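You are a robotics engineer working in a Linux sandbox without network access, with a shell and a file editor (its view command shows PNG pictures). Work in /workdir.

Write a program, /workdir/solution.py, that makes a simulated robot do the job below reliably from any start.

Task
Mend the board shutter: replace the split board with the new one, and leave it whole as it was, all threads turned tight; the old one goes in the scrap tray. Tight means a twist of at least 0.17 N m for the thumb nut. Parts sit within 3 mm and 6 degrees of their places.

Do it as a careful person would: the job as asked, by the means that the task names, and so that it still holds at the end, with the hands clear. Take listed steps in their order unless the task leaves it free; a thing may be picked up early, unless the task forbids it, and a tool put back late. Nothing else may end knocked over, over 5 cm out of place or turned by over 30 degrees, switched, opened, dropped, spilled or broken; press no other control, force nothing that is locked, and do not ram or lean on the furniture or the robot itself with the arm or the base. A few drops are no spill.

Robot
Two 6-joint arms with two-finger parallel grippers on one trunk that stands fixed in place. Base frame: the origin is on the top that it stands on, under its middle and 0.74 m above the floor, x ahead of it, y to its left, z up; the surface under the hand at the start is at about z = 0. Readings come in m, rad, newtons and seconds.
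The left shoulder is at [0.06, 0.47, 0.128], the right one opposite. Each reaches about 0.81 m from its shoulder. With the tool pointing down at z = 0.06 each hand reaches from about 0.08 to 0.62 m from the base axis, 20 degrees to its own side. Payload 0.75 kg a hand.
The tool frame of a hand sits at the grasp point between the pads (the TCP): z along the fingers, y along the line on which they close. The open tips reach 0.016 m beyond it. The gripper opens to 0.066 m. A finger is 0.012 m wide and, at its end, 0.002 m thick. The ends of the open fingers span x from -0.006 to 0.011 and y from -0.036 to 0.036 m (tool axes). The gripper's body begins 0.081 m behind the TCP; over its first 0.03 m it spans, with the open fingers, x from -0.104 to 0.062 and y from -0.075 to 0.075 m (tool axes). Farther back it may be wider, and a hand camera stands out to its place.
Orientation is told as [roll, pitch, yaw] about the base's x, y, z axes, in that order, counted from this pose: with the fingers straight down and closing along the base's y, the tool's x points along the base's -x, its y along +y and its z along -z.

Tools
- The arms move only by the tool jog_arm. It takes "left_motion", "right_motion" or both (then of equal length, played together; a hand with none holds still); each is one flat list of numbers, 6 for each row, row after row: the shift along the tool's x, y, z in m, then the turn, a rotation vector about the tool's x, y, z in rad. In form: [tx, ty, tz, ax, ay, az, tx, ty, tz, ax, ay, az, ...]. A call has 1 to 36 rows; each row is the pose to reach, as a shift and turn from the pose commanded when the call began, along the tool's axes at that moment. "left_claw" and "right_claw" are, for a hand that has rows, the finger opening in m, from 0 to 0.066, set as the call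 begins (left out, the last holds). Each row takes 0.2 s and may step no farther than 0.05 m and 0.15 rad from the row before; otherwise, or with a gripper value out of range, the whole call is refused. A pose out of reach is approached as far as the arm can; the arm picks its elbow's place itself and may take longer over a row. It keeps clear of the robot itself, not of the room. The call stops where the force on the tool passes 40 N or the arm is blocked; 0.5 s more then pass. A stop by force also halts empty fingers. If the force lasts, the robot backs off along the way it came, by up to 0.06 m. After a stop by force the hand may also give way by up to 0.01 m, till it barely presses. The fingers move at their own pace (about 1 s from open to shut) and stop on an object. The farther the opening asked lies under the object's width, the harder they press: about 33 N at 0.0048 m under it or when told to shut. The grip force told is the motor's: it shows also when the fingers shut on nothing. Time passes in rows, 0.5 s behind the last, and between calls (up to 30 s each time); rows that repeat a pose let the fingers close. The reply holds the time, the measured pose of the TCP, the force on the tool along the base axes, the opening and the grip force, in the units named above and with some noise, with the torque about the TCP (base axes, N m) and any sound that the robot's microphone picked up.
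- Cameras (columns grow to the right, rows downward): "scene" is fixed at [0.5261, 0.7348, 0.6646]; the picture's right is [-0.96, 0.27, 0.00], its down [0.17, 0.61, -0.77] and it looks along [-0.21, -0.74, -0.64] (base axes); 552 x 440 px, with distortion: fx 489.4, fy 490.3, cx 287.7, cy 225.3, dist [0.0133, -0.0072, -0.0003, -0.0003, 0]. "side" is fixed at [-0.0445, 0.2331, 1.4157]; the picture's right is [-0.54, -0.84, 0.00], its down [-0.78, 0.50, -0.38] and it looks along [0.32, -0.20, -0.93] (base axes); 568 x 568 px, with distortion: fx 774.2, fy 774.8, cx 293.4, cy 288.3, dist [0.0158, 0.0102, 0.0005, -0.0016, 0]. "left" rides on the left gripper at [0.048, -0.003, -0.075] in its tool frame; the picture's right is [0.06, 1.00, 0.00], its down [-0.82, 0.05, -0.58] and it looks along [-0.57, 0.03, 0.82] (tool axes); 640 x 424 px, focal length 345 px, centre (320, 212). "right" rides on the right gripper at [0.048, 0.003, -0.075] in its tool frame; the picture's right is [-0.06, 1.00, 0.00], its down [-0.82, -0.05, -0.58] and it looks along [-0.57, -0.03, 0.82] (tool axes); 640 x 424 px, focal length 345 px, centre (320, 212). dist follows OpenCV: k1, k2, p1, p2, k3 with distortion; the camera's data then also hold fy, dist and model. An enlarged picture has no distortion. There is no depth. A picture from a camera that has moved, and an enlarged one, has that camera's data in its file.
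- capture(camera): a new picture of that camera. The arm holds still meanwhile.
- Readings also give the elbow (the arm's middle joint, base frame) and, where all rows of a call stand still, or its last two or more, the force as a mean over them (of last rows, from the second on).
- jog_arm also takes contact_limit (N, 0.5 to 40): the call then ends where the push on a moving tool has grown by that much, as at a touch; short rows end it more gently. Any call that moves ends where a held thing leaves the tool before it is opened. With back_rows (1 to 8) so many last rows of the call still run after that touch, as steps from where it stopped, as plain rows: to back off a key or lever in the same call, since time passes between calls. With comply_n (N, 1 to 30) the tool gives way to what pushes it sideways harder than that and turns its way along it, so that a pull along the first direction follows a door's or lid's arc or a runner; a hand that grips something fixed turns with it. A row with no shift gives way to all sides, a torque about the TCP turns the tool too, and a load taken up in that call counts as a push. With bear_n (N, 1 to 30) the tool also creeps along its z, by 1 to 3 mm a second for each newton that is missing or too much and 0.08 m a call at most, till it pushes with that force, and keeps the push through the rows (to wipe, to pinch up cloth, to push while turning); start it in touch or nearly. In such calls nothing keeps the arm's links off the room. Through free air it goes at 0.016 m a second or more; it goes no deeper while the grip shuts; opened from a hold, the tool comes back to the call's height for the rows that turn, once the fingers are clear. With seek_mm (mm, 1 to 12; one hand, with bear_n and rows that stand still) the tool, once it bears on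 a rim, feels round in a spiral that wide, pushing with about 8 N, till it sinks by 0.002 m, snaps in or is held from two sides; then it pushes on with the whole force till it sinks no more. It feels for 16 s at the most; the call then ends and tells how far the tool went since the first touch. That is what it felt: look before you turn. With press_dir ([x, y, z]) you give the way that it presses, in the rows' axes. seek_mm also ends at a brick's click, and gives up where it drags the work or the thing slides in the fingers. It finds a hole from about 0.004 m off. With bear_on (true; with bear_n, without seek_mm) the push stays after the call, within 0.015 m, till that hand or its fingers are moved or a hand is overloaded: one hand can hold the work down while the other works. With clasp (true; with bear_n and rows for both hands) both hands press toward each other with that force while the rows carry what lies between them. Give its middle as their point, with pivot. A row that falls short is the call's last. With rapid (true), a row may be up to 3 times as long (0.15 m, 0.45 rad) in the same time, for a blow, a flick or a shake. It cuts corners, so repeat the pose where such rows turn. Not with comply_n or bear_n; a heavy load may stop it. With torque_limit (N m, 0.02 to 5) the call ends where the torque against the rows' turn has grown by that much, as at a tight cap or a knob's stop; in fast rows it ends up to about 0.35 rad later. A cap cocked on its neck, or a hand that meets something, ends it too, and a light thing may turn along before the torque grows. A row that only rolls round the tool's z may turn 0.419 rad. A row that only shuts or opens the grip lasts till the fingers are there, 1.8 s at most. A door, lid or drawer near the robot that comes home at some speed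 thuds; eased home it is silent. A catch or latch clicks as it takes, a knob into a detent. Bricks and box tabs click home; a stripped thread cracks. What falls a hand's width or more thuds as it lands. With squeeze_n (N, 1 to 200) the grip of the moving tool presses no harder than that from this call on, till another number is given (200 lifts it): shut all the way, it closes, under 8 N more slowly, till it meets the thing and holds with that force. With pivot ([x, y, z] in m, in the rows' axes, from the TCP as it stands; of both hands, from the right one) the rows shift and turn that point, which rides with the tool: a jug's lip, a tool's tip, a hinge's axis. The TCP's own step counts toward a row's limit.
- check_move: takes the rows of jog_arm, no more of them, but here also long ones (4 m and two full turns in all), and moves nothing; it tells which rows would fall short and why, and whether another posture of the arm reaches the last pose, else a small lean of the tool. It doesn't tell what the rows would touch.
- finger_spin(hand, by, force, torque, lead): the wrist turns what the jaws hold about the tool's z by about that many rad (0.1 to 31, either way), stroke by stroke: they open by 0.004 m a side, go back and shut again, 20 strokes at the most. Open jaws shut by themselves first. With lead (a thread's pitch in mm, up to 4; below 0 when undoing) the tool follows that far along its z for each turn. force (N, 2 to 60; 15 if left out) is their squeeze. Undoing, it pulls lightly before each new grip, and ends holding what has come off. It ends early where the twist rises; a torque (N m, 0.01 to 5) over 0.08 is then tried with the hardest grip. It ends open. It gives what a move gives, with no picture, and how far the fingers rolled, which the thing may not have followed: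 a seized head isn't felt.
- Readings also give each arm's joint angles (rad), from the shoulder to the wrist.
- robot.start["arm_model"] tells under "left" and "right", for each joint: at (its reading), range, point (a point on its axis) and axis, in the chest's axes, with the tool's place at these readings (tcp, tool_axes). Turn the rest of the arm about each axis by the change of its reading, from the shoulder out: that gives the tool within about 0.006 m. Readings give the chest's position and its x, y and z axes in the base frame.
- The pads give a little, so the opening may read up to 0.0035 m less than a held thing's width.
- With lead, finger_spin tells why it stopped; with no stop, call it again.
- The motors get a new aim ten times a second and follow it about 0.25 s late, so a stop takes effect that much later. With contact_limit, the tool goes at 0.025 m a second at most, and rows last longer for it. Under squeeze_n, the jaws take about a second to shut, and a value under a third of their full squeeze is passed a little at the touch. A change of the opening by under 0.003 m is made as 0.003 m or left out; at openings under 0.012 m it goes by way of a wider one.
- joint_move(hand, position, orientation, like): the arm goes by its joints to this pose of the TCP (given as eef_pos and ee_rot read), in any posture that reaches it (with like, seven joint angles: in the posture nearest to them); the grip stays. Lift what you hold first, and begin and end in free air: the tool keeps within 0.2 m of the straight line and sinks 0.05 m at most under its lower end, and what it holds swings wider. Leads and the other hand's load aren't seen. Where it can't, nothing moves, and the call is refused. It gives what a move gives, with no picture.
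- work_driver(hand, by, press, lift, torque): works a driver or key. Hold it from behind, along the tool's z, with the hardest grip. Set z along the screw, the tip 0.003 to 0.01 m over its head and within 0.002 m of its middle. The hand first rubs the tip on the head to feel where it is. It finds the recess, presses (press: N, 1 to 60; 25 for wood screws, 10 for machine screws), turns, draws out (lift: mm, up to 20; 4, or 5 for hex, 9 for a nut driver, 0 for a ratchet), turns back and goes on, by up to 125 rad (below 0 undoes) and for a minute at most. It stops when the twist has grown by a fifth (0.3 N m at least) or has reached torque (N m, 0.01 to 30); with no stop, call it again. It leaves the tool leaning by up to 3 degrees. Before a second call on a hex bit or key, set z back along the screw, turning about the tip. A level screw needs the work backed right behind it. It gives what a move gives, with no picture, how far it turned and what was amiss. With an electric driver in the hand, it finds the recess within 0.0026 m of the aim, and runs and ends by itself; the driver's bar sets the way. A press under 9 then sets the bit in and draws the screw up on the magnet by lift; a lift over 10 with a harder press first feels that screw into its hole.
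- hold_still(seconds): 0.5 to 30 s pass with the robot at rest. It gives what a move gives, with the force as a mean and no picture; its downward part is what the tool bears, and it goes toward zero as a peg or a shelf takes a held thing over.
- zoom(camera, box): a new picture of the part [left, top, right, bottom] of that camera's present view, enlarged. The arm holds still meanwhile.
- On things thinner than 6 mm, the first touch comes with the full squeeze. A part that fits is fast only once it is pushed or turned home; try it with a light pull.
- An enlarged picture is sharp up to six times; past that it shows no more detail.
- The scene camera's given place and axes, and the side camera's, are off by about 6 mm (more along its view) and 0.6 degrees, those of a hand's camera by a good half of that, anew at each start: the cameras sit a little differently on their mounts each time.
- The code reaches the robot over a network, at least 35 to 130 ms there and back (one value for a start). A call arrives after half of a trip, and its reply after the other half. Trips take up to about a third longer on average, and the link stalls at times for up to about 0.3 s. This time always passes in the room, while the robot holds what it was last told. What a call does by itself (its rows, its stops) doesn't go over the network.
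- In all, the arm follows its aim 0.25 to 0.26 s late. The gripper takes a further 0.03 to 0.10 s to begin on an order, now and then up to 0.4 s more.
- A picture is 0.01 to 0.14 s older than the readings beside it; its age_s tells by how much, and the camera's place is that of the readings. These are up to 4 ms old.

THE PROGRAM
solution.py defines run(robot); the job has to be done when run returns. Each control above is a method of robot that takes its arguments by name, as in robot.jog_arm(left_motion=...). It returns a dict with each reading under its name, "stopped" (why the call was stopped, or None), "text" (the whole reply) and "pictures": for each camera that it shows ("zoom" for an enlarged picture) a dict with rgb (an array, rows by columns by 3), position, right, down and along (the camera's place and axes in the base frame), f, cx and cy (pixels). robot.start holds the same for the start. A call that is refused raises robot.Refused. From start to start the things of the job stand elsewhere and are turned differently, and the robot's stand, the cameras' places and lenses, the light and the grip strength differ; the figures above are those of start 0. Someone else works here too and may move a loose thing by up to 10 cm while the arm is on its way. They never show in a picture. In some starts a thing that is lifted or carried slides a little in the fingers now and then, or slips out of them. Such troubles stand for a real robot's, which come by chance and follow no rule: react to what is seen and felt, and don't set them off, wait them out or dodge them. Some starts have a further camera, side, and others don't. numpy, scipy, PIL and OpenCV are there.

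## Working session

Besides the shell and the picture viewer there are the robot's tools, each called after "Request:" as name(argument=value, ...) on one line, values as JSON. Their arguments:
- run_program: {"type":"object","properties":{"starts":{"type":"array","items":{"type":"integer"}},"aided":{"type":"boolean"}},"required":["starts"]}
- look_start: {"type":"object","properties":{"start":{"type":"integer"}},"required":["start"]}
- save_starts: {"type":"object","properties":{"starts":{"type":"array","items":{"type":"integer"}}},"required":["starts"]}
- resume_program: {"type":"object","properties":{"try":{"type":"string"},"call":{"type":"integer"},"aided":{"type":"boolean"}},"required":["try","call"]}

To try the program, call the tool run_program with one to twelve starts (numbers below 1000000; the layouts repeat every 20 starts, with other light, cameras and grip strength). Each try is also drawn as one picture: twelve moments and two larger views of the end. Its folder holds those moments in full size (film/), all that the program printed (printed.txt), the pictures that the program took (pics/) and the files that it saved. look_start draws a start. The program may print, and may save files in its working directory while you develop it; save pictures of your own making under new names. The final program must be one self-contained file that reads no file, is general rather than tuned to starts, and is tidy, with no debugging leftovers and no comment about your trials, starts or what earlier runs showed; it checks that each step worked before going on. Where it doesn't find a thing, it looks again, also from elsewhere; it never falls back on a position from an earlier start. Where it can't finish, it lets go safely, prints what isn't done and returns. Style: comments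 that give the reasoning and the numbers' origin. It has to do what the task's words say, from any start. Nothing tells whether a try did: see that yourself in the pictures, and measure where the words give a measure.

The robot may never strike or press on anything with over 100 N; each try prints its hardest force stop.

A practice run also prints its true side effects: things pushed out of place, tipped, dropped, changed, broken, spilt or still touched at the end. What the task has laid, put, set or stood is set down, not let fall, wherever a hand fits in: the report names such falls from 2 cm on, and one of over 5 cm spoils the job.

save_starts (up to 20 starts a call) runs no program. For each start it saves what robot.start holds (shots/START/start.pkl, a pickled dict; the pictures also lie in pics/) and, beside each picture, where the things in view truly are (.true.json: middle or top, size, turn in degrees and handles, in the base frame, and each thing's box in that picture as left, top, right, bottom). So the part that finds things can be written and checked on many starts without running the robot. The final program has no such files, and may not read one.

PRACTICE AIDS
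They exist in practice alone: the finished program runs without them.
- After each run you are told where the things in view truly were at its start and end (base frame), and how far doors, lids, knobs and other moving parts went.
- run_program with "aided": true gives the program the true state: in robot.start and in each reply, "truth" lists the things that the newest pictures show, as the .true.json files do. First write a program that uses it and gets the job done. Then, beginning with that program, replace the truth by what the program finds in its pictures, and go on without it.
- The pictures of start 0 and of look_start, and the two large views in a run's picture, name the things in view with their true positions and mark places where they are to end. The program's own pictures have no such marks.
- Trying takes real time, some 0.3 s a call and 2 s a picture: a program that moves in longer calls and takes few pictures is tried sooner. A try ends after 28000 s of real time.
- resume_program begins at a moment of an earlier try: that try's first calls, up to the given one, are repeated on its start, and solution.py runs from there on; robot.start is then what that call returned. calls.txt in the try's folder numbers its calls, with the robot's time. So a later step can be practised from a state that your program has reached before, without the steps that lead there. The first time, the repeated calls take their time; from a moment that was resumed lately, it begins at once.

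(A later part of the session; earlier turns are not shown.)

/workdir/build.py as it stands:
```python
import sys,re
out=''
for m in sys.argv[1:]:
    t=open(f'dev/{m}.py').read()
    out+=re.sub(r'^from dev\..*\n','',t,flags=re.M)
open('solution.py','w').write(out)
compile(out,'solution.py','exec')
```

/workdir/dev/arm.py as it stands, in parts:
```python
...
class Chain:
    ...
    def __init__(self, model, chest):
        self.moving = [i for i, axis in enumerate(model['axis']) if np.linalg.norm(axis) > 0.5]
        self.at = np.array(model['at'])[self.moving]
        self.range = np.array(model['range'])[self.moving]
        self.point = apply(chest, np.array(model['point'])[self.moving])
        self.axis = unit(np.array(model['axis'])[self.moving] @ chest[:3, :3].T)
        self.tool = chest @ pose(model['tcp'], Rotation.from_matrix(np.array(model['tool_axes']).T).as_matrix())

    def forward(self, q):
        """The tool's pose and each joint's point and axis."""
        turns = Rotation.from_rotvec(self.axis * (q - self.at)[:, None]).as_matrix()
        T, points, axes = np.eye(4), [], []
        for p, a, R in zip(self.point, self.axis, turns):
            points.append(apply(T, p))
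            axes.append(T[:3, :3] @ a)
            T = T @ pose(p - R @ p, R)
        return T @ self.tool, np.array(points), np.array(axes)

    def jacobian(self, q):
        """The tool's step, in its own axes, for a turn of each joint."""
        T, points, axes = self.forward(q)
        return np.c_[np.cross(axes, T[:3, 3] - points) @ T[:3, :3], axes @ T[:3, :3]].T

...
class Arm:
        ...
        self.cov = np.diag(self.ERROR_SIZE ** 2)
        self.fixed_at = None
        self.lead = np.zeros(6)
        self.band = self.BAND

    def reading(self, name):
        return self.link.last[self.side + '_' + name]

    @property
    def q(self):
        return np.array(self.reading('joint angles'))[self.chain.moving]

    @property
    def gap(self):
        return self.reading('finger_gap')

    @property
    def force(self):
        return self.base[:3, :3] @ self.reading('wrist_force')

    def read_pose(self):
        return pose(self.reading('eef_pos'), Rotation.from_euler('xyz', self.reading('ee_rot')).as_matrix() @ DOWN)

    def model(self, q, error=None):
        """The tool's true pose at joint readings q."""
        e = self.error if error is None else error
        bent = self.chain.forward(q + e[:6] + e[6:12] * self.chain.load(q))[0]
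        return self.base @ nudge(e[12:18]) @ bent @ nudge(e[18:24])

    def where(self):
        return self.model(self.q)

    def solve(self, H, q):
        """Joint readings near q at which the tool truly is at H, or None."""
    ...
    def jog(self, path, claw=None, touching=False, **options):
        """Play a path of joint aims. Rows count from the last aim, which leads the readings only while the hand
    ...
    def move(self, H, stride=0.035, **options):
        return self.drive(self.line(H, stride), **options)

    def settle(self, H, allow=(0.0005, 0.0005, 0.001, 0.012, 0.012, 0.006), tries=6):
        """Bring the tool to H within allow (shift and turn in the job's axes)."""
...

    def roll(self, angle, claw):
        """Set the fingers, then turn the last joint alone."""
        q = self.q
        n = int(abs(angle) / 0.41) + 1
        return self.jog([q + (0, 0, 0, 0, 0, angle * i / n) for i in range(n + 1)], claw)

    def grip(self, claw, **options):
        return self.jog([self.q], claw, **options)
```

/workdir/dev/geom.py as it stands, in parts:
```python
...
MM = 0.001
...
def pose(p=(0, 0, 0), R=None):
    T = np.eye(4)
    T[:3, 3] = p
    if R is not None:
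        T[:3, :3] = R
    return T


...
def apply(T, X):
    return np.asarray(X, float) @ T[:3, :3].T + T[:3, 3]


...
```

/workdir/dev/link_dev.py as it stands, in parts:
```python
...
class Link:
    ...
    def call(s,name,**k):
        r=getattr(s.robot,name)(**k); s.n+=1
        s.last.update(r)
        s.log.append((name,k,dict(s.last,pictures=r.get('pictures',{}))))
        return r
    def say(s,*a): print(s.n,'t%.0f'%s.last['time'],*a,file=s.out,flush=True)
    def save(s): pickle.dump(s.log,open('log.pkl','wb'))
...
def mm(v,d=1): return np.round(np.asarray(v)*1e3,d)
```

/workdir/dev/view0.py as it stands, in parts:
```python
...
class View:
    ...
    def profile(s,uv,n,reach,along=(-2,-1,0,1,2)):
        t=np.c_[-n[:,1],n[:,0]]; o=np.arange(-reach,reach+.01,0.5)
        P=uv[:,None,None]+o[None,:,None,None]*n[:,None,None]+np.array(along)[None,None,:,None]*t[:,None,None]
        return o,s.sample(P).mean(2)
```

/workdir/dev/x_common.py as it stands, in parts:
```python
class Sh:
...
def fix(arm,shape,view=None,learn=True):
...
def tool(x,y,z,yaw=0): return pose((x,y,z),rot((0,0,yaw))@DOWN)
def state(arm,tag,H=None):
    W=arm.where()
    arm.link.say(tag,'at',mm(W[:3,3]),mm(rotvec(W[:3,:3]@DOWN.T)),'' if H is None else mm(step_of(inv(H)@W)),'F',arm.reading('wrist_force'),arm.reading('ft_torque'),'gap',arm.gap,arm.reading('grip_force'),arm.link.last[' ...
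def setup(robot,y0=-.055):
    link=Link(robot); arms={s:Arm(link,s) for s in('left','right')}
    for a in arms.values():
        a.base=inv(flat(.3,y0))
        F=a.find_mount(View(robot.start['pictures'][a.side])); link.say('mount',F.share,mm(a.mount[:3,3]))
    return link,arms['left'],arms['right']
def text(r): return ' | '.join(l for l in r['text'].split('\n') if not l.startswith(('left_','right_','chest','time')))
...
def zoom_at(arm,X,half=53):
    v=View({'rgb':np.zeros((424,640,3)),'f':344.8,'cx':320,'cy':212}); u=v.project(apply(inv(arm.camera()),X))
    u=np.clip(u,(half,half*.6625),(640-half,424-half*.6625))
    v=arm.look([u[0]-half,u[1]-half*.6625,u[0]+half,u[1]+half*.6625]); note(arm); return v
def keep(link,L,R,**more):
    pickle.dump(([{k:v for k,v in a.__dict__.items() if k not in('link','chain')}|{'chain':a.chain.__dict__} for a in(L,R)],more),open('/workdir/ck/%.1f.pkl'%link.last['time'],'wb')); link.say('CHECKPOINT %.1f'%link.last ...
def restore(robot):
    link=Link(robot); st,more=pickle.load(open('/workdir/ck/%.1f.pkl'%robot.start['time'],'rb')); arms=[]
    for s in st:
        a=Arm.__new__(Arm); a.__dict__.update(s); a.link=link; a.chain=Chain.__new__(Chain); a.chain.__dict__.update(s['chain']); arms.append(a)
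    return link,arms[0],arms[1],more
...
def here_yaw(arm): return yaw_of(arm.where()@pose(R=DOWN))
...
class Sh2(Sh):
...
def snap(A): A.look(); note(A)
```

View /workdir/v/m.png

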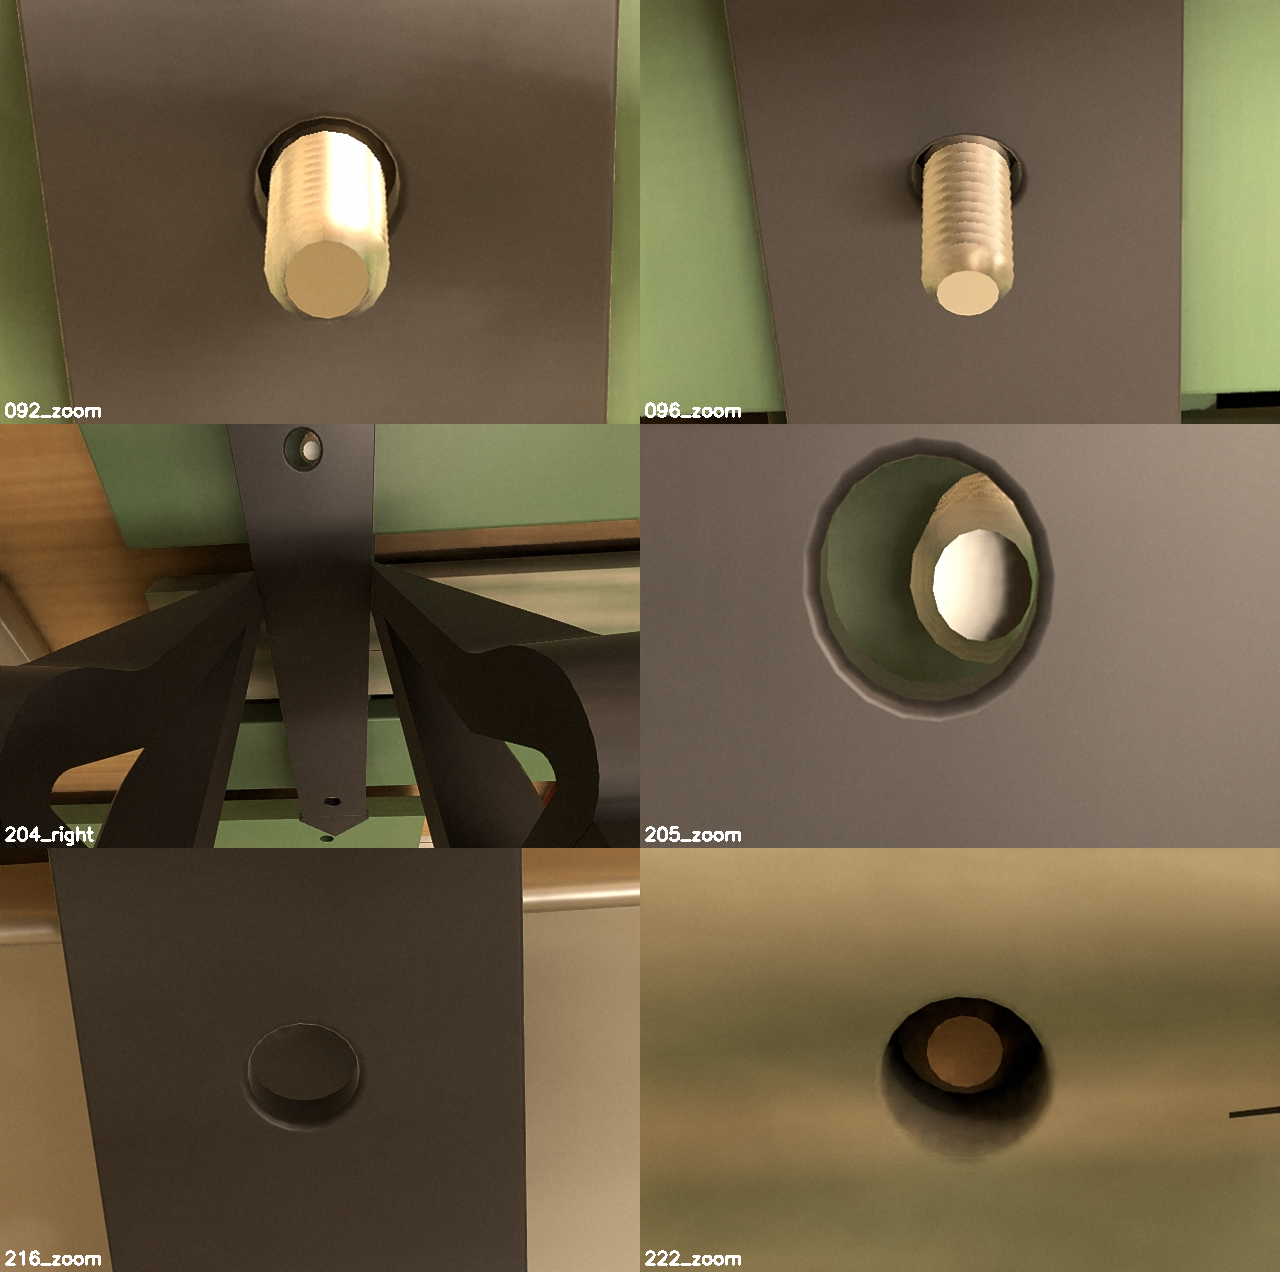

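```bash
cd /workdir; python3 - <<'E'
t=open('dev/arm.py').read()
i=t.index('    def roll(self'); j=t.index('    def grip(')
t=t[:i]+'''    @property
    def twist(self):
        """The last joint's angle, counted about the tool's z: the way that tightens is positive."""
        return self.q[5] * self.chain.spin

    def roll(self, twist, claw=None, stride=0.41, **options):
        """Set the fingers, then turn the last joint alone to this twist."""
        q, angle = self.q + self.lead, (twist - self.twist) * self.chain.spin
        n = int(abs(angle) / stride) + 1
        return self.jog([q + (0, 0, 0, 0, 0, angle * i / n) for i in range(claw is None, n + 1)], claw, **options)

'''+t[j:]
t=t.replace("    def forward(self, q):","        self.spin = np.sign(self.axis[5] @ self.tool[:3, 2])  # the two arms' last joints count opposite ways\n\n    def forward(self, q):").replace("as_matrix())\n\n        self.spin","as_matrix())\n        self.spin")
t=t.replace("return self.jog([self.q], claw, **options)","return self.jog([self.q + self.lead], claw, **options)")
open('dev/arm.py','w').write(t)
E
cat > dev/x5.py <<'E'
def tq(A,tag):
    r=A.link.last; A.link.say(tag,'twist %.3f lead %.3f'%(A.twist,A.lead[5]*A.chain.spin),'z %.1f'%(A.where()[2,3]*1e3),mm(A.where()[:2,3]),'T',A.reading('ft_torque')[2],'F',A.reading('wrist_force'),'gap',A.gap,r['stopped'],[l for l in r['text'].split('\n') if 'sound' in l.lower() or 'heard' in l.lower()])
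def creep(A,d,n,tag):
    for i in range(n):
        q=A.q+A.lead; q[5]+=d*A.chain.spin; A.jog([q]*3,touching=True); tq(A,tag)
def press(A,H,up,more=.004):
    g=A.solve(H,A.q); J=A.chain.jacobian(g); rate=(H[:3,:3]@J[:3,1])[2]
    h=g.copy(); h[1]+=up/rate; Hh=A.model(h); A.move(Hh,stride=.01); ok=A.settle(Hh); state(A,'hover %s'%ok,Hh)
    q=A.q; path=[]
    for d in np.linspace(0,up+more,6)[1:]:
        p=q.copy(); p[1]+=-d/rate-np.sign(rate)*A.band[1]; path.append(p)
    A.jog(path,touching=True); state(A,'pressed',H)
def run(robot):
    link,L,R=setup(robot); A=L; x,y=-.071,.105
    try:
        R.move(tool(-.05,-.3,.2))
        for H in(tool(-.1,.06,.2),tool(-.08,.105,.14)):
            A.move(H); fix(A,Sh())
        A.move(tool(x,y,.1),claw=.04); fix(A,Sh()); t0=A.twist
        H=tool(x,y,.0675); A.move(H,stride=.01); A.settle(H,tries=2)
        for k in range(7):
            A.roll(2.95,.035); A.settle(tool(x,y,.0675+.001*k,here_yaw(A)),(.0015,.0015,.0015,.02,.02,.05),1)
            if k==0: A.grip(0); creep(A,-.04,8,'undo')
            A.roll(-2.95,0); tq(A,'undone')
        A.move(pose((0,0,.02))@A.where(),stride=.005); A.roll(t0)
        nuts=[(-.071,-.105),(.071,-.105),(.071,.105)]
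        fix(A,Sh2(nuts)); zoom_at(A,apply(A.where(),(0,0,.004))); keep(link,L,R,t0=t0)
        for dx,dy in((0,0),(1,0),(-1,0),(0,1),(0,-1),(2,0),(-2,0),(0,2),(0,-2),(3,0),(0,3),(0,0)):
            link.say('offset',dx,dy); A.move(tool(x,y,.088),stride=.005)
            press(A,tool(x+dx*MM,y+dy*MM,.0735),.009)
        snap(A); keep(link,L,R,t0=t0)
        A.roll(t0+1.0,touching=True,torque_limit=.1); tq(A,'start')
        for k in range(9):
            A.lead[:]=0 if k else A.lead*0.5
            A.roll(-2.95,.035); tq(A,'back'); A.settle(tool(x,y,.0735-.001*min(k,6),here_yaw(A)),(.0015,.0015,.0015,.02,.02,.05),1)
            if k==0: snap(A)
            r=A.roll(2.95,0,torque_limit=.1); tq(A,'on')
            if r['stopped']: break
        keep(link,L,R,t0=t0); snap(A)
        A.roll(0,.035); A.grip(0); creep(A,.03,12,'tighten')
    finally:
        link.save()
E
python3 build.py geom vision arm link_dev x_common x5
```

```text
(no output)
```

Request:
run_program(starts=[0])

```text
start 0: the program ran to its end; ended at 228 s after 142 calls; force stops 0; side effects: bs frame is still touched; picture: runs/009_start0/film.png
truly, at the start (base frame, m): new board middle [0.471, -0.275, 0.031], turned -90.0 degrees; strap hinge middle [0.289, 0.05, 0.053], turned -90.0 degrees; strap hinge middle [0.289, -0.16, 0.053], turned -90.0 degrees; thumb nut middle [0.229, 0.05, 0.056], turned -90.0 degrees; thumb nut middle [0.371, 0.05, 0.056], turned -90.0 degrees; thumb nut middle [0.229, -0.16, 0.056], turned -90.0 degrees; thumb nut middle [0.371, -0.16, 0.056], turned -90.0 degrees; split board middle [0.3, -0.055, 0.037], turned -90.0 degrees; scrap top [0.47, 0.18, 0.016], turned -90.0 degrees; board shutter middle [0.3, -0.055, 0.036], turned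 -90.0 degrees; repair jig board middle [0.346, -0.055, 0.012], turned -90.0 degrees; scrap tray middle [0.47, 0.18, 0.027], turned -90.0 degrees; nut dish middle [0.3, -0.365, 0.019], turned -90.0 degrees; leaflet middle [0.631, -0.045, 0.133], turned -90.0 degrees
truly, at the end (base frame, m): new board middle [0.471, -0.275, 0.031], turned -90.0 degrees; strap hinge middle [0.289, 0.051, 0.053], turned -90.0 degrees; strap hinge middle [0.289, -0.159, 0.053], turned -90.0 degrees; thumb nut middle [0.223, 0.016, 0.052], turned 66.0 degrees; thumb nut middle [0.371, 0.051, 0.056], turned -90.0 degrees; thumb nut middle [0.229, -0.159, 0.056], turned -90.0 degrees; thumb nut middle [0.371, -0.159, 0.056], turned -90.0 degrees; split board middle [0.3, -0.054, 0.037], turned -90.0 degrees; scrap top [0.47, 0.18, 0.016], turned -90.0 degrees; board shutter middle [0.3, -0.054, 0.036], turned -90.0 degrees; repair jig board middle [0.346, -0.055, 0.012], turned -90.0 degrees; nut dish middle [0.3, -0.365, 0.019], turned -90.0 degrees; scrap tray middle [0.47, 0.18, 0.027], turned -90.0 degrees; leaflet middle [0.631, -0.045, 0.133], turned -90.0 degrees
```

```bash
cd /workdir; d=$(ls -d runs/*_start0 | tail -1); cat $d/out.txt | cut -c1-200 | sed 's/  */ /g'; ls $d/pics/ | grep png | tr '\n' ' '
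```

```text
0 t0 mount 0.9888888888888889 [ 48. -3.5 -72.7]
0 t0 mount 0.9222222222222223 [ 46.7 4. -72.2]
3 t5 fix left 0.91 382 surprise [ -1.1 -1.2 -1.1 0.5 -26.6 -14.3] at [-101.5 58.4 198.5] [ 8.1 -30.1 10.8]
5 t7 fix left 0.95 290 surprise [ 0.4 -0.3 0. 0.8 0.8 -0.2] at [-78.7 103.9 137.9] [ 1.3 -0.7 4.4]
7 t8 fix left 0.96 216 surprise [ 0.1 0.5 0. -0.5 1.4 -0.9] at [-71. 105. 104.7] [-9.2 -0.3 -0.8]
13 t18 undo twist 2.920 lead -0.016 z 67.9 [-70.6 104.6] T -0.17 F [0.9, 0.0, 1.0] gap 0.0233 None []
14 t19 undo twist 2.878 lead -0.014 z 67.9 [-70.6 104.6] T -0.2 F [0.2, -0.6, 2.1] gap 0.0233 None []
15 t20 undo twist 2.840 lead -0.016 z 67.9 [-70.2 104.8] T -0.12 F [0.3, -0.5, 1.7] gap 0.0233 None []
16 t21 undo twist 2.800 lead -0.016 z 67.9 [-70.2 104.7] T -0.17 F [-0.1, 2.1, 0.5] gap 0.0233 None []
17 t23 undo twist 2.758 lead -0.014 z 67.9 [-70.2 104.7] T -0.09 F [0.7, 1.2, 0.5] gap 0.0233 None []
18 t24 undo twist 2.714 lead -0.010 z 67.9 [-70.6 104.6] T -0.11 F [0.2, 1.3, -0.6] gap 0.0233 None []
19 t25 undo twist 2.672 lead -0.008 z 67.9 [-70.6 104.6] T -0.09 F [0.2, 2.2, 0.3] gap 0.0233 None []
20 t26 undo twist 2.637 lead -0.013 z 67.9 [-70.6 104.6] T -0.09 F [-0.7, 1.4, 1.2] gap 0.0233 None []
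21 t30 undone twist -2.951 lead -0.000 z 68.5 [-71. 104.2] T -0.1 F [0.0, -0.4, 0.7] gap 0.0229 None []
23 t38 undone twist -2.925 lead -0.000 z 68.5 [-70.5 105.5] T -0.07 F [0.4, 1.8, 6.4] gap 0.0237 None []
26 t47 undone twist -2.936 lead -0.000 z 69.9 [-70.7 103.5] T -0.06 F [0.4, 1.0, 2.5] gap 0.0226 None []
28 t55 undone twist -2.929 lead -0.000 z 70.4 [-71. 104.2] T -0.07 F [-0.8, 1.7, 4.4] gap 0.0237 None []
31 t65 undone twist -2.932 lead -0.000 z 69.8 [-71.3 105.4] T -0.01 F [-0.6, 2.2, 4.4] gap 0.0229 None []
34 t75 undone twist -2.932 lead -0.000 z 72.8 [-70.5 102.2] T -0.06 F [1.3, -2.6, 0.4] gap 0.0222 None []
37 t84 undone twist -2.934 lead -0.000 z 73.1 [-71.2 104.8] T -0.05 F [0.6, -1.2, 0.3] gap 0.0241 None []
40 t88 fix left 0.93 135 surprise [-0.4 0.3 -0.2 -1.2 -0. 0.3] at [-71.2 106.7 88.8] [8.5 0.6 9.2]
41 t88 CHECKPOINT 87.6
41 t88 offset 0 0
48 t96 hover True at [-70.6 104.2 82.7] [-20.3 -9.9 -0.2] [-0. 0.1 -0.1 1.8 -2.4 0.2] F [0.1, -0.1, -0.1] [0.01, 0.04, -0.01] gap 0.0241 33.5 None
49 t98 pressed at [-70.2 105.6 72.2] [ 1. -1.2 1.9] [-0.8 0.6 1.3 -1. -1.2 -1.9] F [0.2, 1.7, 5.9] [0.06, 0.09, 0.02] gap 0.0241 33.1 None
49 t98 offset 1 0
57 t108 hover False at [-69.9 104.9 82.7] [-18.4 -9.2 -3.2] [ 0.3 0.8 -0.1 0. -1.6 3.1] F [-0.3, 1.4, -1.5] [0.0, 0.03, 0.02] gap 0.0241 32.6 None
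58 t110 pressed at [-69.4 105. 78. ] [-7.1 -2.5 -2.5] [-0.6 -0. -4.5 7.1 -2.5 2.5] F [-1.6, 5.4, 7.5] [0.06, -0.01, 0.03] gap 0.0241 33.1 None
58 t110 offset -1 0
60 t113 hover True at [-71.9 104. 82.4] [-20.1 -7.8 -1.5] [ 0.3 -0.1 0.2 1.6 -0.2 1.4] F [0.1, 1.0, -1.1] [0.0, -0.05, 0.01] gap 0.0241 33.3 None
61 t114 pressed at [-71.6 104.3 77.7] [-10.1 -5.7 -2.2] [-0.4 -0.7 -4.2 10.1 -5.7 2.2] F [-1.1, 4.2, 3.8] [-0.01, 0.05, -0.03] gap 0.0241 32.9 None
61 t114 offset 0 1
65 t120 hover True at [-70.4 105.1 82.7] [-20.1 -7.8 0.5] [-0.2 0.1 -0.2 1.6 -0.3 -0.6] F [0.7, -3.4, -0.4] [0.01, 0.0, 0.04] gap 0.0241 33.1 None
66 t122 pressed at [-70.8 106.5 73.7] [-1.1 4. 1. ] [-0.2 0.5 -0.2 1.1 4. -1. ] F [-0.1, 0.7, 0.6] [0.06, -0.03, 0.04] gap 0.0241 32.9 None
66 t122 offset 0 -1
74 t132 hover False at [-70.5 102.1 82.9] [-22.8 -11.9 0.5] [-0.1 -0.9 -0.3 4.3 -4.3 -0.5] F [0.3, 0.5, -1.2] [0.03, -0.04, 0.0] gap 0.0241 33.1 None
75 t133 pressed at [-70.9 102.4 78. ] [-7.4 -4.6 0.8] [-0.1 -1.6 -4.5 7.4 -4.6 -0.8] F [-1.5, 5.4, 9.9] [0.06, 0.04, -0.01] gap 0.0241 33.1 None
75 t133 offset 2 0
78 t137 hover True at [-68.3 103.7 83.5] [-22.9 -9.1 -1.5] [-0.3 -0.4 -0.9 4.4 -1.4 1.4] F [0.7, -1.8, -1.0] [-0.01, -0.02, 0.03] gap 0.0241 33.1 None
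79 t139 pressed at [-68.7 104.5 77.6] [-5.3 -1.8 -1.5] [-0.3 -0.5 -4.1 5.3 -1.8 1.5] F [-1.8, 2.6, 4.9] [-0.04, -0.03, 0.02] gap 0.0241 32.7 None
79 t139 offset -2 0
87 t149 hover False at [-72.5 104.3 82.1] [-19.3 -12.4 -4.2] [-0.2 0.3 0.4 0.7 -4.9 4.2] F [0.9, -0.1, -0.4] [0.01, 0.0, -0.01] gap 0.0241 32.6 None
88 t150 pressed at [-73.1 104.9 77.2] [-4.2 -4.3 -3.5] [ 0.1 -0.1 -3.7 4.2 -4.3 3.5] F [-0.7, 3.1, 8.2] [0.0, -0.01, -0.03] gap 0.0241 32.6 None
88 t150 offset 0 2
95 t159 hover True at [-70.2 106.1 83.5] [-18.1 -10. -0.5] [-0.4 0.1 -1. -0.5 -2.4 0.5] F [0.0, -0.2, -1.2] [-0.04, -0.05, -0.01] gap 0.0241 32.8 None
96 t161 pressed at [-71.1 106.9 74. ] [0.3 0.5 0.6] [ 0.1 -0.1 -0.5 -0.3 0.5 -0.6] F [-0.6, 1.6, -1.3] [-0.02, 0.0, -0.03] gap 0.0241 33.2 None
96 t161 offset 0 -2
101 t168 hover True at [-70.6 101.7 82.2] [-15.7 -8. -2.2] [-0.1 -0.4 0.3 -2.7 -0.5 2.2] F [-0.2, 0.6, -0.4] [0.03, -0.02, 0.01] gap 0.0241 32.7 None
102 t169 pressed at [-71.1 100.9 77.7] [-12.5 -2.7 -0.8] [ 0.1 -2.1 -4.2 12.5 -2.7 0.8] F [-1.5, 2.5, 7.2] [-0.01, -0.03, 0.04] gap 0.0241 32.6 None
102 t169 offset 3 0
105 t173 hover True at [-67.6 104.3 82.6] [-15.5 -6. 2.5] [-0. 0.3 -0.1 -2.9 1.6 -2.5] F [0.5, -0.7, -0.8] [-0.01, -0.02, 0.02] gap 0.0241 33.4 None
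106 t175 pressed at [-67.8 104.8 77.6] [-5.3 -1.8 2.5] [-0.2 -0.2 -4.1 5.3 -1.8 -2.5] F [-1.7, 1.6, 7.3] [0.11, 0.04, 0.03] gap 0.0241 32.9 None
106 t175 offset 0 3
114 t185 hover False at [-70.4 106.7 82.9] [-20.8 -11.2 -2.5] [-0.2 -0.4 -0.3 2.3 -3.5 2.5] F [-1.6, 1.9, -0.7] [-0.03, 0.05, -0.02] gap 0.0241 33.2 None
115 t187 pressed at [-70.8 106.2 73. ] [-8. -2.9 -1.4] [-0.2 -1.8 0.5 8. -2.9 1.4] F [-0.6, 1.3, 3.3] [0.08, 0.08, -0.02] gap 0.0241 33.9 None
115 t187 offset 0 0
117 t190 hover True at [-70.6 104.5 82.3] [-18. -5. -1.8] [-0.1 0.5 0.2 -0.5 2.6 1.7] F [1.0, -2.2, -0.9] [0.03, -0.01, 0.04] gap 0.0241 33.2 None
118 t192 pressed at [-70.6 104.7 77.4] [-5.1 0.3 -1.8] [-0.4 -0.3 -3.9 5.1 0.3 1.8] F [-1.8, 3.0, 4.6] [0.01, 0.0, -0.03] gap 0.0241 32.3 None
119 t192 CHECKPOINT 191.6
120 t193 start twist -0.168 lead 0.006 z 77.9 [-72.6 103.1] T 0.07 F [-1.2, 3.2, 5.1] gap 0.0241 None []
121 t196 back twist -2.930 lead -0.000 z 75.7 [-72.4 104.1] T -0.01 F [-0.5, 0.9, 0.5] gap 0.0348 None []
124 t204 on twist 2.932 lead -0.000 z 70.2 [-70.4 106.2] T 0.08 F [-0.5, -0.6, 1.0] gap 0.0052 None []
125 t208 back twist -2.927 lead -0.000 z 69.1 [-71. 107.7] T -0.05 F [0.3, 1.7, -0.6] gap 0.0352 None []
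127 t211 on twist -2.009 lead -0.000 z 72.2 [-72.8 101.4] T 0.02 F [-0.8, -2.3, -0.1] gap 0.0 stopped in row 4 (left hand): the held thing left the tool; the commanded pose is now the measured one []
127 t211 CHECKPOINT 211.0
131 t216 tighten twist 0.023 lead 0.012 z 72.2 [-69.2 102.7] T 0.05 F [0.7, 1.5, 1.0] gap 0.0048 None []
132 t217 tighten twist 0.056 lead 0.009 z 72.2 [-69.2 102.7] T 0.03 F [0.9, -0.6, 0.6] gap 0.0048 None []
133 t218 tighten twist 0.087 lead 0.008 z 72.2 [-69.4 102.6] T 0.07 F [0.7, 1.5, 0.3] gap 0.0052 None []
134 t219 tighten twist 0.110 lead 0.015 z 72.2 [-69.7 102.5] T 0.03 F [1.1, 1.3, 1.6] gap 0.0052 None []
135 t220 tighten twist 0.140 lead 0.015 z 72.2 [-69.3 102.7] T 0.07 F [0.2, 0.7, -0.4] gap 0.0052 None []
136 t222 tighten twist 0.171 lead 0.014 z 71.6 [-70.2 102.5] T 0.12 F [2.3, -0.2, 3.7] gap 0.0052 None []
137 t223 tighten twist 0.204 lead 0.011 z 71.6 [-70.3 102.5] T 0.07 F [0.9, 0.4, -0.1] gap 0.0052 None []
138 t224 tighten twist 0.230 lead 0.015 z 71.6 [-70.3 102.9] T 0.12 F [-0.3, 1.6, 1.3] gap 0.0052 None []
139 t225 tighten twist 0.264 lead 0.011 z 72.2 [-70.1 102.3] T 0.09 F [0.0, 1.0, -0.9] gap 0.0048 None []
140 t226 tighten twist 0.297 lead 0.008 z 72.2 [-70.1 102.3] T 0.08 F [0.5, 0.2, 2.9] gap 0.0048 None []
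141 t227 tighten twist 0.316 lead 0.019 z 72.2 [-70.6 102.1] T 0.1 F [0.3, 0.1, 0.3] gap 0.0048 None []
142 t228 tighten twist 0.360 lead 0.005 z 72.2 [-70.3 102.3] T 0.07 F [0.5, 0.5, -0.4] gap 0.0048 None []
000_left.png 000_right.png 000_scene.png 000_side.png 003_left.png 006_left.png 008_left.png 053_left.png 054_zoom.png 146_left.png 150_left.png 156_left.png 
```

```bash
cd /workdir; sed -n '117,121p' runs/009_start0/calls.txt; python3 - <<'E'
t=open('dev/x5.py').read()
t=t[:t.index('def run(robot)')]+'''def seek(A,bear=6,mmv=3):
    r=A.jog([A.q+A.lead]*2,bear_n=bear,seek_mm=mmv); A.link.say(text(r)); state(A,'seek')
def run(robot):
    link,L,R,more=restore(robot); A=L; x,y=-.071,.105; t0=more['t0']
    nuts=[(-.071,-.105),(.071,-.105),(.071,.105)]
    try:
        seek(A)
        for dx,dy in((-2,1),(2,0),(0,3.5),(0.3,1.2)):
            link.say('offset',dx,dy); A.move(tool(x,y,.09),stride=.005); fix(A,Sh2(nuts),learn=False); zoom_at(A,apply(A.where(),(0,0,.018)),80)
            H=tool(x+dx*MM,y+dy*MM,.081); A.move(H,stride=.005); A.settle(H,tries=2); state(A,'hover')
            seek(A)
        snap(A); keep(link,L,R,t0=t0); p=A.where()[:3,3]
        if p[2]>.075: return
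        A.roll(t0+1.0,torque_limit=.1); tq(A,'start')
        for k in range(9):
            A.roll(-2.95,.035); tq(A,'back'); A.settle(tool(p[0],p[1],.0735-.001*min(k,6),here_yaw(A)),(.0015,.0015,.0015,.02,.02,.05),1)
            if k==0: snap(A)
            r=A.roll(2.95,0,torque_limit=.1); tq(A,'on')
            if r['stopped']: break
        keep(link,L,R,t0=t0); snap(A)
        A.roll(0,.035); A.grip(0); creep(A,.03,12,'tighten')
    finally:
        link.save()
'''
open('dev/x5.py','w').write(t)
E
python3 build.py geom vision arm link_dev x_common x5
```

```text
117 190.0 s jog_arm
118 191.6 s jog_arm
119 191.6 s capture
120 192.9 s jog_arm
121 195.7 s jog_arm
```

Request:
resume_program(try="runs/009_start0", call=119)

```text
start 0: the program ran to its end; ended at 376 s after 66 calls; force stops 0; side effects: bs nut0 is still touched; picture: runs/010_start0/film.png
truly, at the start (base frame, m): new board middle [0.471, -0.275, 0.031], turned -90.0 degrees; strap hinge middle [0.289, 0.05, 0.053], turned -90.0 degrees; strap hinge middle [0.289, -0.16, 0.053], turned -90.0 degrees; thumb nut middle [0.229, 0.05, 0.056], turned -90.0 degrees; thumb nut middle [0.371, 0.05, 0.056], turned -90.0 degrees; thumb nut middle [0.229, -0.16, 0.056], turned -90.0 degrees; thumb nut middle [0.371, -0.16, 0.056], turned -90.0 degrees; split board middle [0.3, -0.055, 0.037], turned -90.0 degrees; scrap top [0.47, 0.18, 0.016], turned -90.0 degrees; board shutter middle [0.3, -0.055, 0.036], turned -90.0 degrees; repair jig board middle [0.346, -0.055, 0.012], turned -90.0 degrees; scrap tray middle [0.47, 0.18, 0.027], turned -90.0 degrees; nut dish middle [0.3, -0.365, 0.019], turned -90.0 degrees; leaflet middle [0.631, -0.045, 0.133], turned -90.0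 degrees
truly, at the end (base frame, m): new board middle [0.471, -0.275, 0.031], turned -90.0 degrees; strap hinge middle [0.289, 0.051, 0.053], turned -90.0 degrees; strap hinge middle [0.289, -0.159, 0.053], turned -90.0 degrees; thumb nut middle [0.229, 0.051, 0.056], turned -19.0 degrees; thumb nut middle [0.371, 0.051, 0.056], turned -90.0 degrees; thumb nut middle [0.229, -0.159, 0.056], turned -90.0 degrees; thumb nut middle [0.371, -0.159, 0.056], turned -90.0 degrees; split board middle [0.3, -0.054, 0.037], turned -90.0 degrees; scrap top [0.47, 0.18, 0.016], turned -90.0 degrees; board shutter middle [0.3, -0.054, 0.036], turned -90.0 degrees; repair jig board middle [0.346, -0.055, 0.012], turned -90.0 degrees; nut dish middle [0.3, -0.365, 0.019], turned -90.0 degrees; scrap tray middle [0.47, 0.18, 0.027], turned -90.0 degrees; leaflet middle [0.631, -0.045, 0.133], turned -90.0 degrees
```

```bash
cd /workdir; d=$(ls -d runs/*_start0 | tail -1); echo $d; cat $d/out.txt | cut -c1-330 | sed 's/  */ /g'; ls $d/pics/ | grep png | tr '\n' ' '
```

```text
runs/010_start0
1 t208 left joints allow a turn about the tool's z of: [4.189, -1.745] | the left tool went since the first touch: [-0.0005, 0.0016, -0.0055]
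1 t208 seek at [-71.1 106. 72. ] [2.4 3.4 3.3] F [-0.1, 1.9, 9.7] [0.01, 0.07, -0.02] gap 0.0241 33.4 None
1 t208 offset -2 1
3 t210 fix left 0.77 97 surprise [-0.3 -0.2 -0.2 0.7 0.2 -0.4] at [-74.3 106.1 79.3] [17.4 4.8 -4.1]
7 t214 hover at [-72.7 105.8 82.3] [-2.7 -2.7 -0.2] F [0.3, -1.0, -1.6] [-0.02, 0.04, 0.03] gap 0.0241 33.2 None
8 t232 left joints allow a turn about the tool's z of: [4.189, -1.92] | the left tool went since the first touch: [0.0011, 0.0037, -0.0044]
8 t232 seek at [-70.5 107.1 73.1] [-21.4 0.3 -21.9] F [-2.3, -1.0, -0.4] [-0.05, 0.01, 0.02] gap 0.0241 32.8 None
8 t232 offset 2 0
10 t234 fix left 0.85 107 surprise [-0.4 -0.3 0.3 0.2 0.6 -0.4] at [-64.6 108. 85.7] [15.3 -1.8 20. ]
14 t238 hover at [-68.5 103. 81.1] [-9.7 -1.6 -0.8] F [-0.1, -0.8, -0.1] [0.04, 0.02, -0.02] gap 0.0241 33.2 None
15 t248 left joints allow a turn about the tool's z of: [4.189, -1.745] | the left tool went since the first touch: [-0.0032, 0.0034, -0.0051] | stopped in row 2 (left hand): it sank and bears again, or is held from two sides; the commanded pose is now the measured one
15 t248 seek at [-71.4 106.2 72.8] [-17.5 -8.8 -4.1] F [0.6, -0.6, 2.1] [0.09, 0.05, 0.03] gap 0.0241 32.8 stopped in row 2 (left hand): it sank and bears again, or is held from two sides; the commanded pose is now the measured one
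15 t248 offset 0 3.5
17 t250 fix left 0.89 124 surprise [-0.3 -0.4 0.3 0.3 0.9 -0.5] at [-71.2 106.4 84.4] [12.2 3.3 -0.1]
21 t253 hover at [-71.3 108.6 80.8] [1.4 3. 0.2] F [0.5, -1.1, -1.5] [-0.02, -0.06, 0.04] gap 0.0241 33.4 None
22 t272 left joints allow a turn about the tool's z of: [4.189, -1.745] | the left tool went since the first touch: [0.0004, -0.0006, -0.0015]
22 t272 seek at [-70.8 106.1 70.6] [11.9 -7. 14.2] F [1.0, 10.3, 5.1] [0.08, 0.05, 0.05] gap 0.0241 33.0 None
22 t272 offset 0.3 1.2
24 t274 fix left 0.83 95 surprise [-0.1 -0.6 0.1 0.9 0.1 0.7] at [-85.2 96.6 80.6] [ -3.8 11.5 -35.2]
28 t278 hover at [-70.6 107.9 83.4] [ 2.1 1.3 -0.5] F [-0.6, 1.6, -2.1] [-0.05, -0.01, 0.01] gap 0.0241 33.3 None
29 t290 left joints allow a turn about the tool's z of: [4.189, -1.745] | the left tool went since the first touch: [-0.001, 0.0018, -0.0053] | stopped in row 2 (left hand): it sank and bears again, or is held from two sides; the commanded pose is now the measured one
29 t290 seek at [-70.2 105.7 71.1] [ 6.5 1.1 -7.1] F [-0.5, -0.5, 2.7] [-0.07, 0.02, 0.01] gap 0.0241 32.8 stopped in row 2 (left hand): it sank and bears again, or is held from two sides; the commanded pose is now the measured one
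30 t290 CHECKPOINT 290.5
31 t292 start twist -0.175 lead -0.000 z 71.1 [-70.1 105.4] T 0.07 F [-0.4, -1.3, -0.2] gap 0.0241 None []
32 t294 back twist -2.922 lead -0.000 z 70.5 [-70.5 105.2] T 0.0 F [-0.2, -1.1, 1.4] gap 0.0348 None []
35 t300 on twist 2.930 lead -0.000 z 70.0 [-70.2 106. ] T 0.05 F [0.1, -0.1, 0.3] gap 0.0222 None []
36 t304 back twist -2.920 lead -0.000 z 70.6 [-70.9 106.1] T -0.02 F [0.7, -1.2, 0.7] gap 0.0352 None []
38 t312 on twist 2.943 lead -0.000 z 70.0 [-71.2 106. ] T 0.05 F [1.1, -1.2, -0.2] gap 0.0241 None []
39 t316 back twist -2.925 lead -0.000 z 72.0 [-70.1 105.7] T -0.03 F [0.8, -1.7, -1.1] gap 0.0348 None []
40 t322 on twist 2.927 lead -0.000 z 70.9 [-71.3 106.3] T 0.05 F [-1.2, -1.6, -0.1] gap 0.0222 None []
41 t326 back twist -2.929 lead -0.000 z 71.5 [-70.6 106.5] T -0.03 F [0.5, -1.9, -0.9] gap 0.0352 None []
42 t331 on twist 2.922 lead -0.000 z 70.9 [-70.7 106.5] T 0.06 F [-1.1, -0.2, 0.2] gap 0.0237 None []
43 t335 back twist -2.923 lead -0.000 z 71.3 [-70.7 106.7] T -0.04 F [0.3, -0.6, -0.6] gap 0.0348 None []
45 t342 on twist 2.932 lead -0.000 z 71.5 [-70.1 105.2] T 0.03 F [-0.8, -0.6, 0.4] gap 0.0222 None []
46 t346 back twist -2.930 lead -0.000 z 72.0 [-69.5 104.2] T -0.02 F [0.0, 0.1, 0.4] gap 0.0352 None []
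48 t352 on twist 2.932 lead -0.000 z 70.6 [-69.6 105.3] T 0.08 F [0.8, -3.9, -1.2] gap 0.0237 None []
49 t356 back twist -2.927 lead -0.000 z 70.6 [-69.9 107.2] T -0.06 F [0.3, 0.4, 0.5] gap 0.0348 None []
51 t360 on twist -1.333 lead -0.000 z 68.8 [-72. 105.7] T -0.47 F [0.7, 2.2, 4.4] gap 0.0226 stopped in row 7 (left hand): the torque grew by the amount asked; the commanded pose is now the measured one []
51 t360 CHECKPOINT 359.7
55 t364 tighten twist -0.010 lead 0.012 z 68.8 [-70.5 106.2] T 0.26 F [-0.2, -1.0, 1.3] gap 0.0241 None []
56 t365 tighten twist 0.021 lead 0.011 z 67.9 [-70.5 106.3] T 0.24 F [-0.8, 1.6, -0.9] gap 0.0237 None []
57 t366 tighten twist 0.049 lead 0.013 z 67.9 [-70.3 106.4] T 0.22 F [0.1, 1.3, -0.3] gap 0.0237 None []
58 t367 tighten twist 0.082 lead 0.010 z 67.9 [-70.3 106.4] T 0.17 F [-1.1, 1.2, -0.5] gap 0.0237 None []
59 t368 tighten twist 0.119 lead 0.003 z 67.9 [-70.3 106.4] T 0.12 F [0.4, 1.0, 3.7] gap 0.0237 None []
60 t369 tighten twist 0.155 lead -0.003 z 67.9 [-70.5 106.8] T 0.03 F [0.7, 0.8, -0.2] gap 0.0233 None []
61 t371 tighten twist 0.180 lead 0.002 z 67.9 [-70.5 106.8] T 0.03 F [0.5, -0.2, 3.6] gap 0.0229 None []
62 t372 tighten twist 0.211 lead 0.001 z 68.8 [-70.4 106.7] T 0.01 F [0.0, 0.3, 2.8] gap 0.0229 None []
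63 t373 tighten twist 0.236 lead 0.006 z 68.8 [-70.3 106.3] T 0.06 F [0.9, 1.3, 3.7] gap 0.0226 None []
64 t374 tighten twist 0.271 lead 0.001 z 68.3 [-70.5 106.9] T 0.02 F [0.4, -0.3, 1.6] gap 0.0226 None []
65 t375 tighten twist 0.297 lead 0.005 z 68.2 [-70.4 106.5] T 0.12 F [-0.1, 1.4, -0.1] gap 0.0222 None []
66 t376 tighten twist 0.319 lead 0.013 z 68.3 [-70.5 106.9] T 0.18 F [-1.0, 1.7, -0.1] gap 0.0222 None []
147_left.png 151_left.png 152_zoom.png 159_left.png 160_zoom.png 167_left.png 168_zoom.png 175_left.png 176_zoom.png 182_left.png 186_left.png 207_left.png 
```

```bash
cd /workdir; python3 - <<'E'
t=open('dev/x5.py').read()
t=t[:t.index('def run(robot)')]+'''def profile(A,d,n,tag):
    o=[]
    for i in range(n):
        q=A.q+A.lead; q[5]+=d*A.chain.spin; A.jog([q]*4,touching=True); o.append((A.twist*1e3,A.lead[5]*A.chain.spin*1e3,A.reading('ft_torque')[2]*1e3,A.gap*1e4))
    A.link.say(tag,'\\n',np.round(np.array(o).T).astype(int))
def run(robot):
    link,L,R,more=restore(robot); A=L; x,y=-.071,.105; t0=more['t0']
    try:
        seek(A); p=A.where()[:3,3]
        A.roll(t0+1.0,torque_limit=.1); tq(A,'start')
        for k in range(5):
            A.roll(-2.95,.035); tq(A,'back'); A.settle(tool(p[0],p[1],.0725-.001*min(k,6),here_yaw(A)),(.0015,.0015,.0015,.02,.02,.05),2)
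            r=A.roll(2.95,0,torque_limit=.1); tq(A,'on')
        A.roll(-1.5,.035); A.settle(tool(p[0],p[1],.0675,here_yaw(A)),(.001,.001,.001,.02,.02,.05),3); keep(link,L,R,t0=t0)
        for T in(.25,.35,.2):
            r=link.call('finger_spin',hand='left',by=12,lead=1.0,torque=T,force=15); link.say(text(r)); tq(A,'spun %s'%T); snap(A)
            A.roll(1.0,.035); A.settle(tool(p[0],p[1],.0675,here_yaw(A)),(.001,.001,.001,.02,.02,.05),3)
            A.grip(0); profile(A,-.05,16,'undo'); A.lead[5]=0
            if T==.25: 
                profile(A,.05,18,'redo'); A.lead[5]=0; A.roll(A.twist-1.2)
            A.roll(-1.5,.035)
    finally:
        link.save()
'''
open('dev/x5.py','w').write(t)
E
python3 build.py geom vision arm link_dev x_common x5
```

```text
(no output)
```

Request:
resume_program(try="runs/009_start0", call=119)

```text
start 0: the program ran to its end; ended at 446 s after 101 calls; force stops 0; side effects: none; picture: runs/011_start0/film.png
truly, at the start (base frame, m): new board middle [0.471, -0.275, 0.031], turned -90.0 degrees; strap hinge middle [0.289, 0.05, 0.053], turned -90.0 degrees; strap hinge middle [0.289, -0.16, 0.053], turned -90.0 degrees; thumb nut middle [0.229, 0.05, 0.056], turned -90.0 degrees; thumb nut middle [0.371, 0.05, 0.056], turned -90.0 degrees; thumb nut middle [0.229, -0.16, 0.056], turned -90.0 degrees; thumb nut middle [0.371, -0.16, 0.056], turned -90.0 degrees; split board middle [0.3, -0.055, 0.037], turned -90.0 degrees; scrap top [0.47, 0.18, 0.016], turned -90.0 degrees; board shutter middle [0.3, -0.055, 0.036], turned -90.0 degrees; repair jig board middle [0.346, -0.055, 0.012], turned -90.0 degrees; scrap tray middle [0.47, 0.18, 0.027], turned -90.0 degrees; nut dish middle [0.3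, -0.365, 0.019], turned -90.0 degrees; leaflet middle [0.631, -0.045, 0.133], turned -90.0 degrees
truly, at the end (base frame, m): new board middle [0.471, -0.275, 0.031], turned -90.0 degrees; strap hinge middle [0.288, 0.05, 0.053], turned -90.0 degrees; strap hinge middle [0.289, -0.16, 0.053], turned -90.0 degrees; thumb nut middle [0.228, 0.05, 0.056], turned 35.0 degrees; thumb nut middle [0.37, 0.051, 0.056], turned -90.0 degrees; thumb nut middle [0.229, -0.16, 0.056], turned -90.0 degrees; thumb nut middle [0.371, -0.159, 0.056], turned -90.0 degrees; split board middle [0.299, -0.055, 0.037], turned -90.0 degrees; scrap top [0.47, 0.18, 0.016], turned -90.0 degrees; board shutter middle [0.299, -0.055, 0.036], turned -90.0 degrees; repair jig board middle [0.346, -0.055, 0.012], turned -90.0 degrees; nut dish middle [0.3, -0.365, 0.019], turned -90.0 degrees; scrap tray middle [0.47, 0.18, 0.027], turned -90.0 degrees; leaflet middle [0.631, -0.045, 0.133], turned -90.0 degrees
```

```bash
cd /workdir; d=$(ls -d runs/*_start0 | tail -1); echo $d; cat $d/out.txt | cut -c1-330 | grep -v ' back '; ls $d/pics/ | grep png | tr '\n' ' '
```

```text
runs/011_start0
1 t208 left joints allow a turn about the tool's z of: [4.189, -1.745] | the left tool went since the first touch: [-0.0005, 0.0016, -0.0055]
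1 t208 seek at [-71.1 106.   72. ] [2.4 3.4 3.3]  F [0.5, 2.4, 9.9] [0.01, 0.06, -0.04] gap 0.0241 33.2 None
2 t210 start twist -0.178 lead -0.000 z 72.0 [-71.3 105.9] T 0.09 F [0.6, 2.9, 4.5] gap 0.0241 None []
6 t220 on twist 2.948 lead -0.000 z 70.5 [-71.2 106. ] T 0.03 F [-0.4, -0.3, 3.8] gap 0.0222 None []
8 t229 on twist 2.925 lead -0.000 z 69.1 [-71.  105.5] T 0.07 F [-1.3, -1.1, 0.2] gap 0.0241 None []
10 t239 on twist 2.927 lead -0.000 z 68.1 [-71.4 106.6] T 0.07 F [-0.2, -1.2, 0.0] gap 0.0222 None []
12 t248 on twist 2.929 lead -0.000 z 68.1 [-71.7 106.7] T 0.05 F [1.0, -0.9, 0.0] gap 0.0237 None []
14 t257 on twist 2.930 lead -0.000 z 68.1 [-71.7 106.7] T 0.05 F [0.0, -0.4, -0.8] gap 0.0222 None []
15 t260 CHECKPOINT 260.3
16 t300 fingers rolled: 8.255 | strokes: 5 | stopped: the twist at the wrist rose to the torque asked for
16 t300 spun 0.25 twist -0.581 lead -0.000 z 66.2 [-72.  106.7] T 0.01 F [0.6, 0.0, 0.9] gap 0.0377 the twist at the wrist rose to the torque asked for []
36 t325 undo 
 [[ 956  908  867  817  756  709  658  602  559  506  452  408  356  314  258  201]
 [  -8  -10  -19  -19   -8  -11  -10   -4  -11   -8   -4  -10   -8  -16  -10   -3]
 [ -70 -210 -170 -170  -90 -100  -40  -40  -30  -50  -30  -80  -60  -80  -90   10]
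 [ 222  222  222  222  222  222  222  222  222  222  222  222  222  222  222  222]]
54 t349 redo 
 [[ 243  295  347  394  449  496  543  593  646  688  740  784  841  883  937  986 1037 1087]
 [   8    6    4    7    2    5    8    8    5   13   11   17   10   18   14   15   14   14]
 [  60   20   60   60   60   30   40   40   70  150   90  180  180  180  230  310  330  380]
 [ 222  222  222  222  222  222  222  222  222  222  222  222  222  222  222  222  222  222]]
57 t375 fingers rolled: 2.548 | strokes: 3 | stopped: the twist at the wrist rose to the torque asked for
57 t375 spun 0.35 twist 0.236 lead -0.000 z 65.8 [-70.7 100.9] T -0.02 F [0.4, -1.4, 0.2] gap 0.0562 the twist at the wrist rose to the torque asked for []
79 t403 undo 
 [[ 960  911  859  810  752  710  658  600  555  506  454  405  353  304  257  202]
 [ -17  -18  -16  -17   -9  -17  -15   -7  -12  -13  -11  -12  -10  -11  -14   -9]
 [-280 -250 -220 -190 -150 -130 -130  -70  -90  -60  -50  -20  -80  -50  -60  -40]
 [ 222  222  222  222  222  222  222  222  222  222  222  222  222  222  222  222]]
81 t420 fingers rolled: 0.873 | strokes: 2 | stopped: the twist at the wrist rose to the torque asked for
81 t420 spun 0.2 twist -1.435 lead -0.000 z 66.9 [-72.  104.6] T -0.03 F [0.0, 0.2, 0.7] gap 0.0377 the twist at the wrist rose to the torque asked for []
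100 t444 undo 
 [[ 958  915  857  812  764  705  661  609  555  508  450  407  356  309  258  213]
 [ -13  -20  -12  -17  -19  -10  -16  -14  -10  -13   -5  -12  -11  -14  -13  -18]
 [ -70 -190 -140 -140 -150  -80 -100  -70  -70  -60  -70  -90  -90  -90  -60  -30]
 [ 222  222  222  222  222  222  222  222  222  222  222  222  222  222  222  222]]
148_left.png 170_left.png 215_left.png 241_left.png 
```

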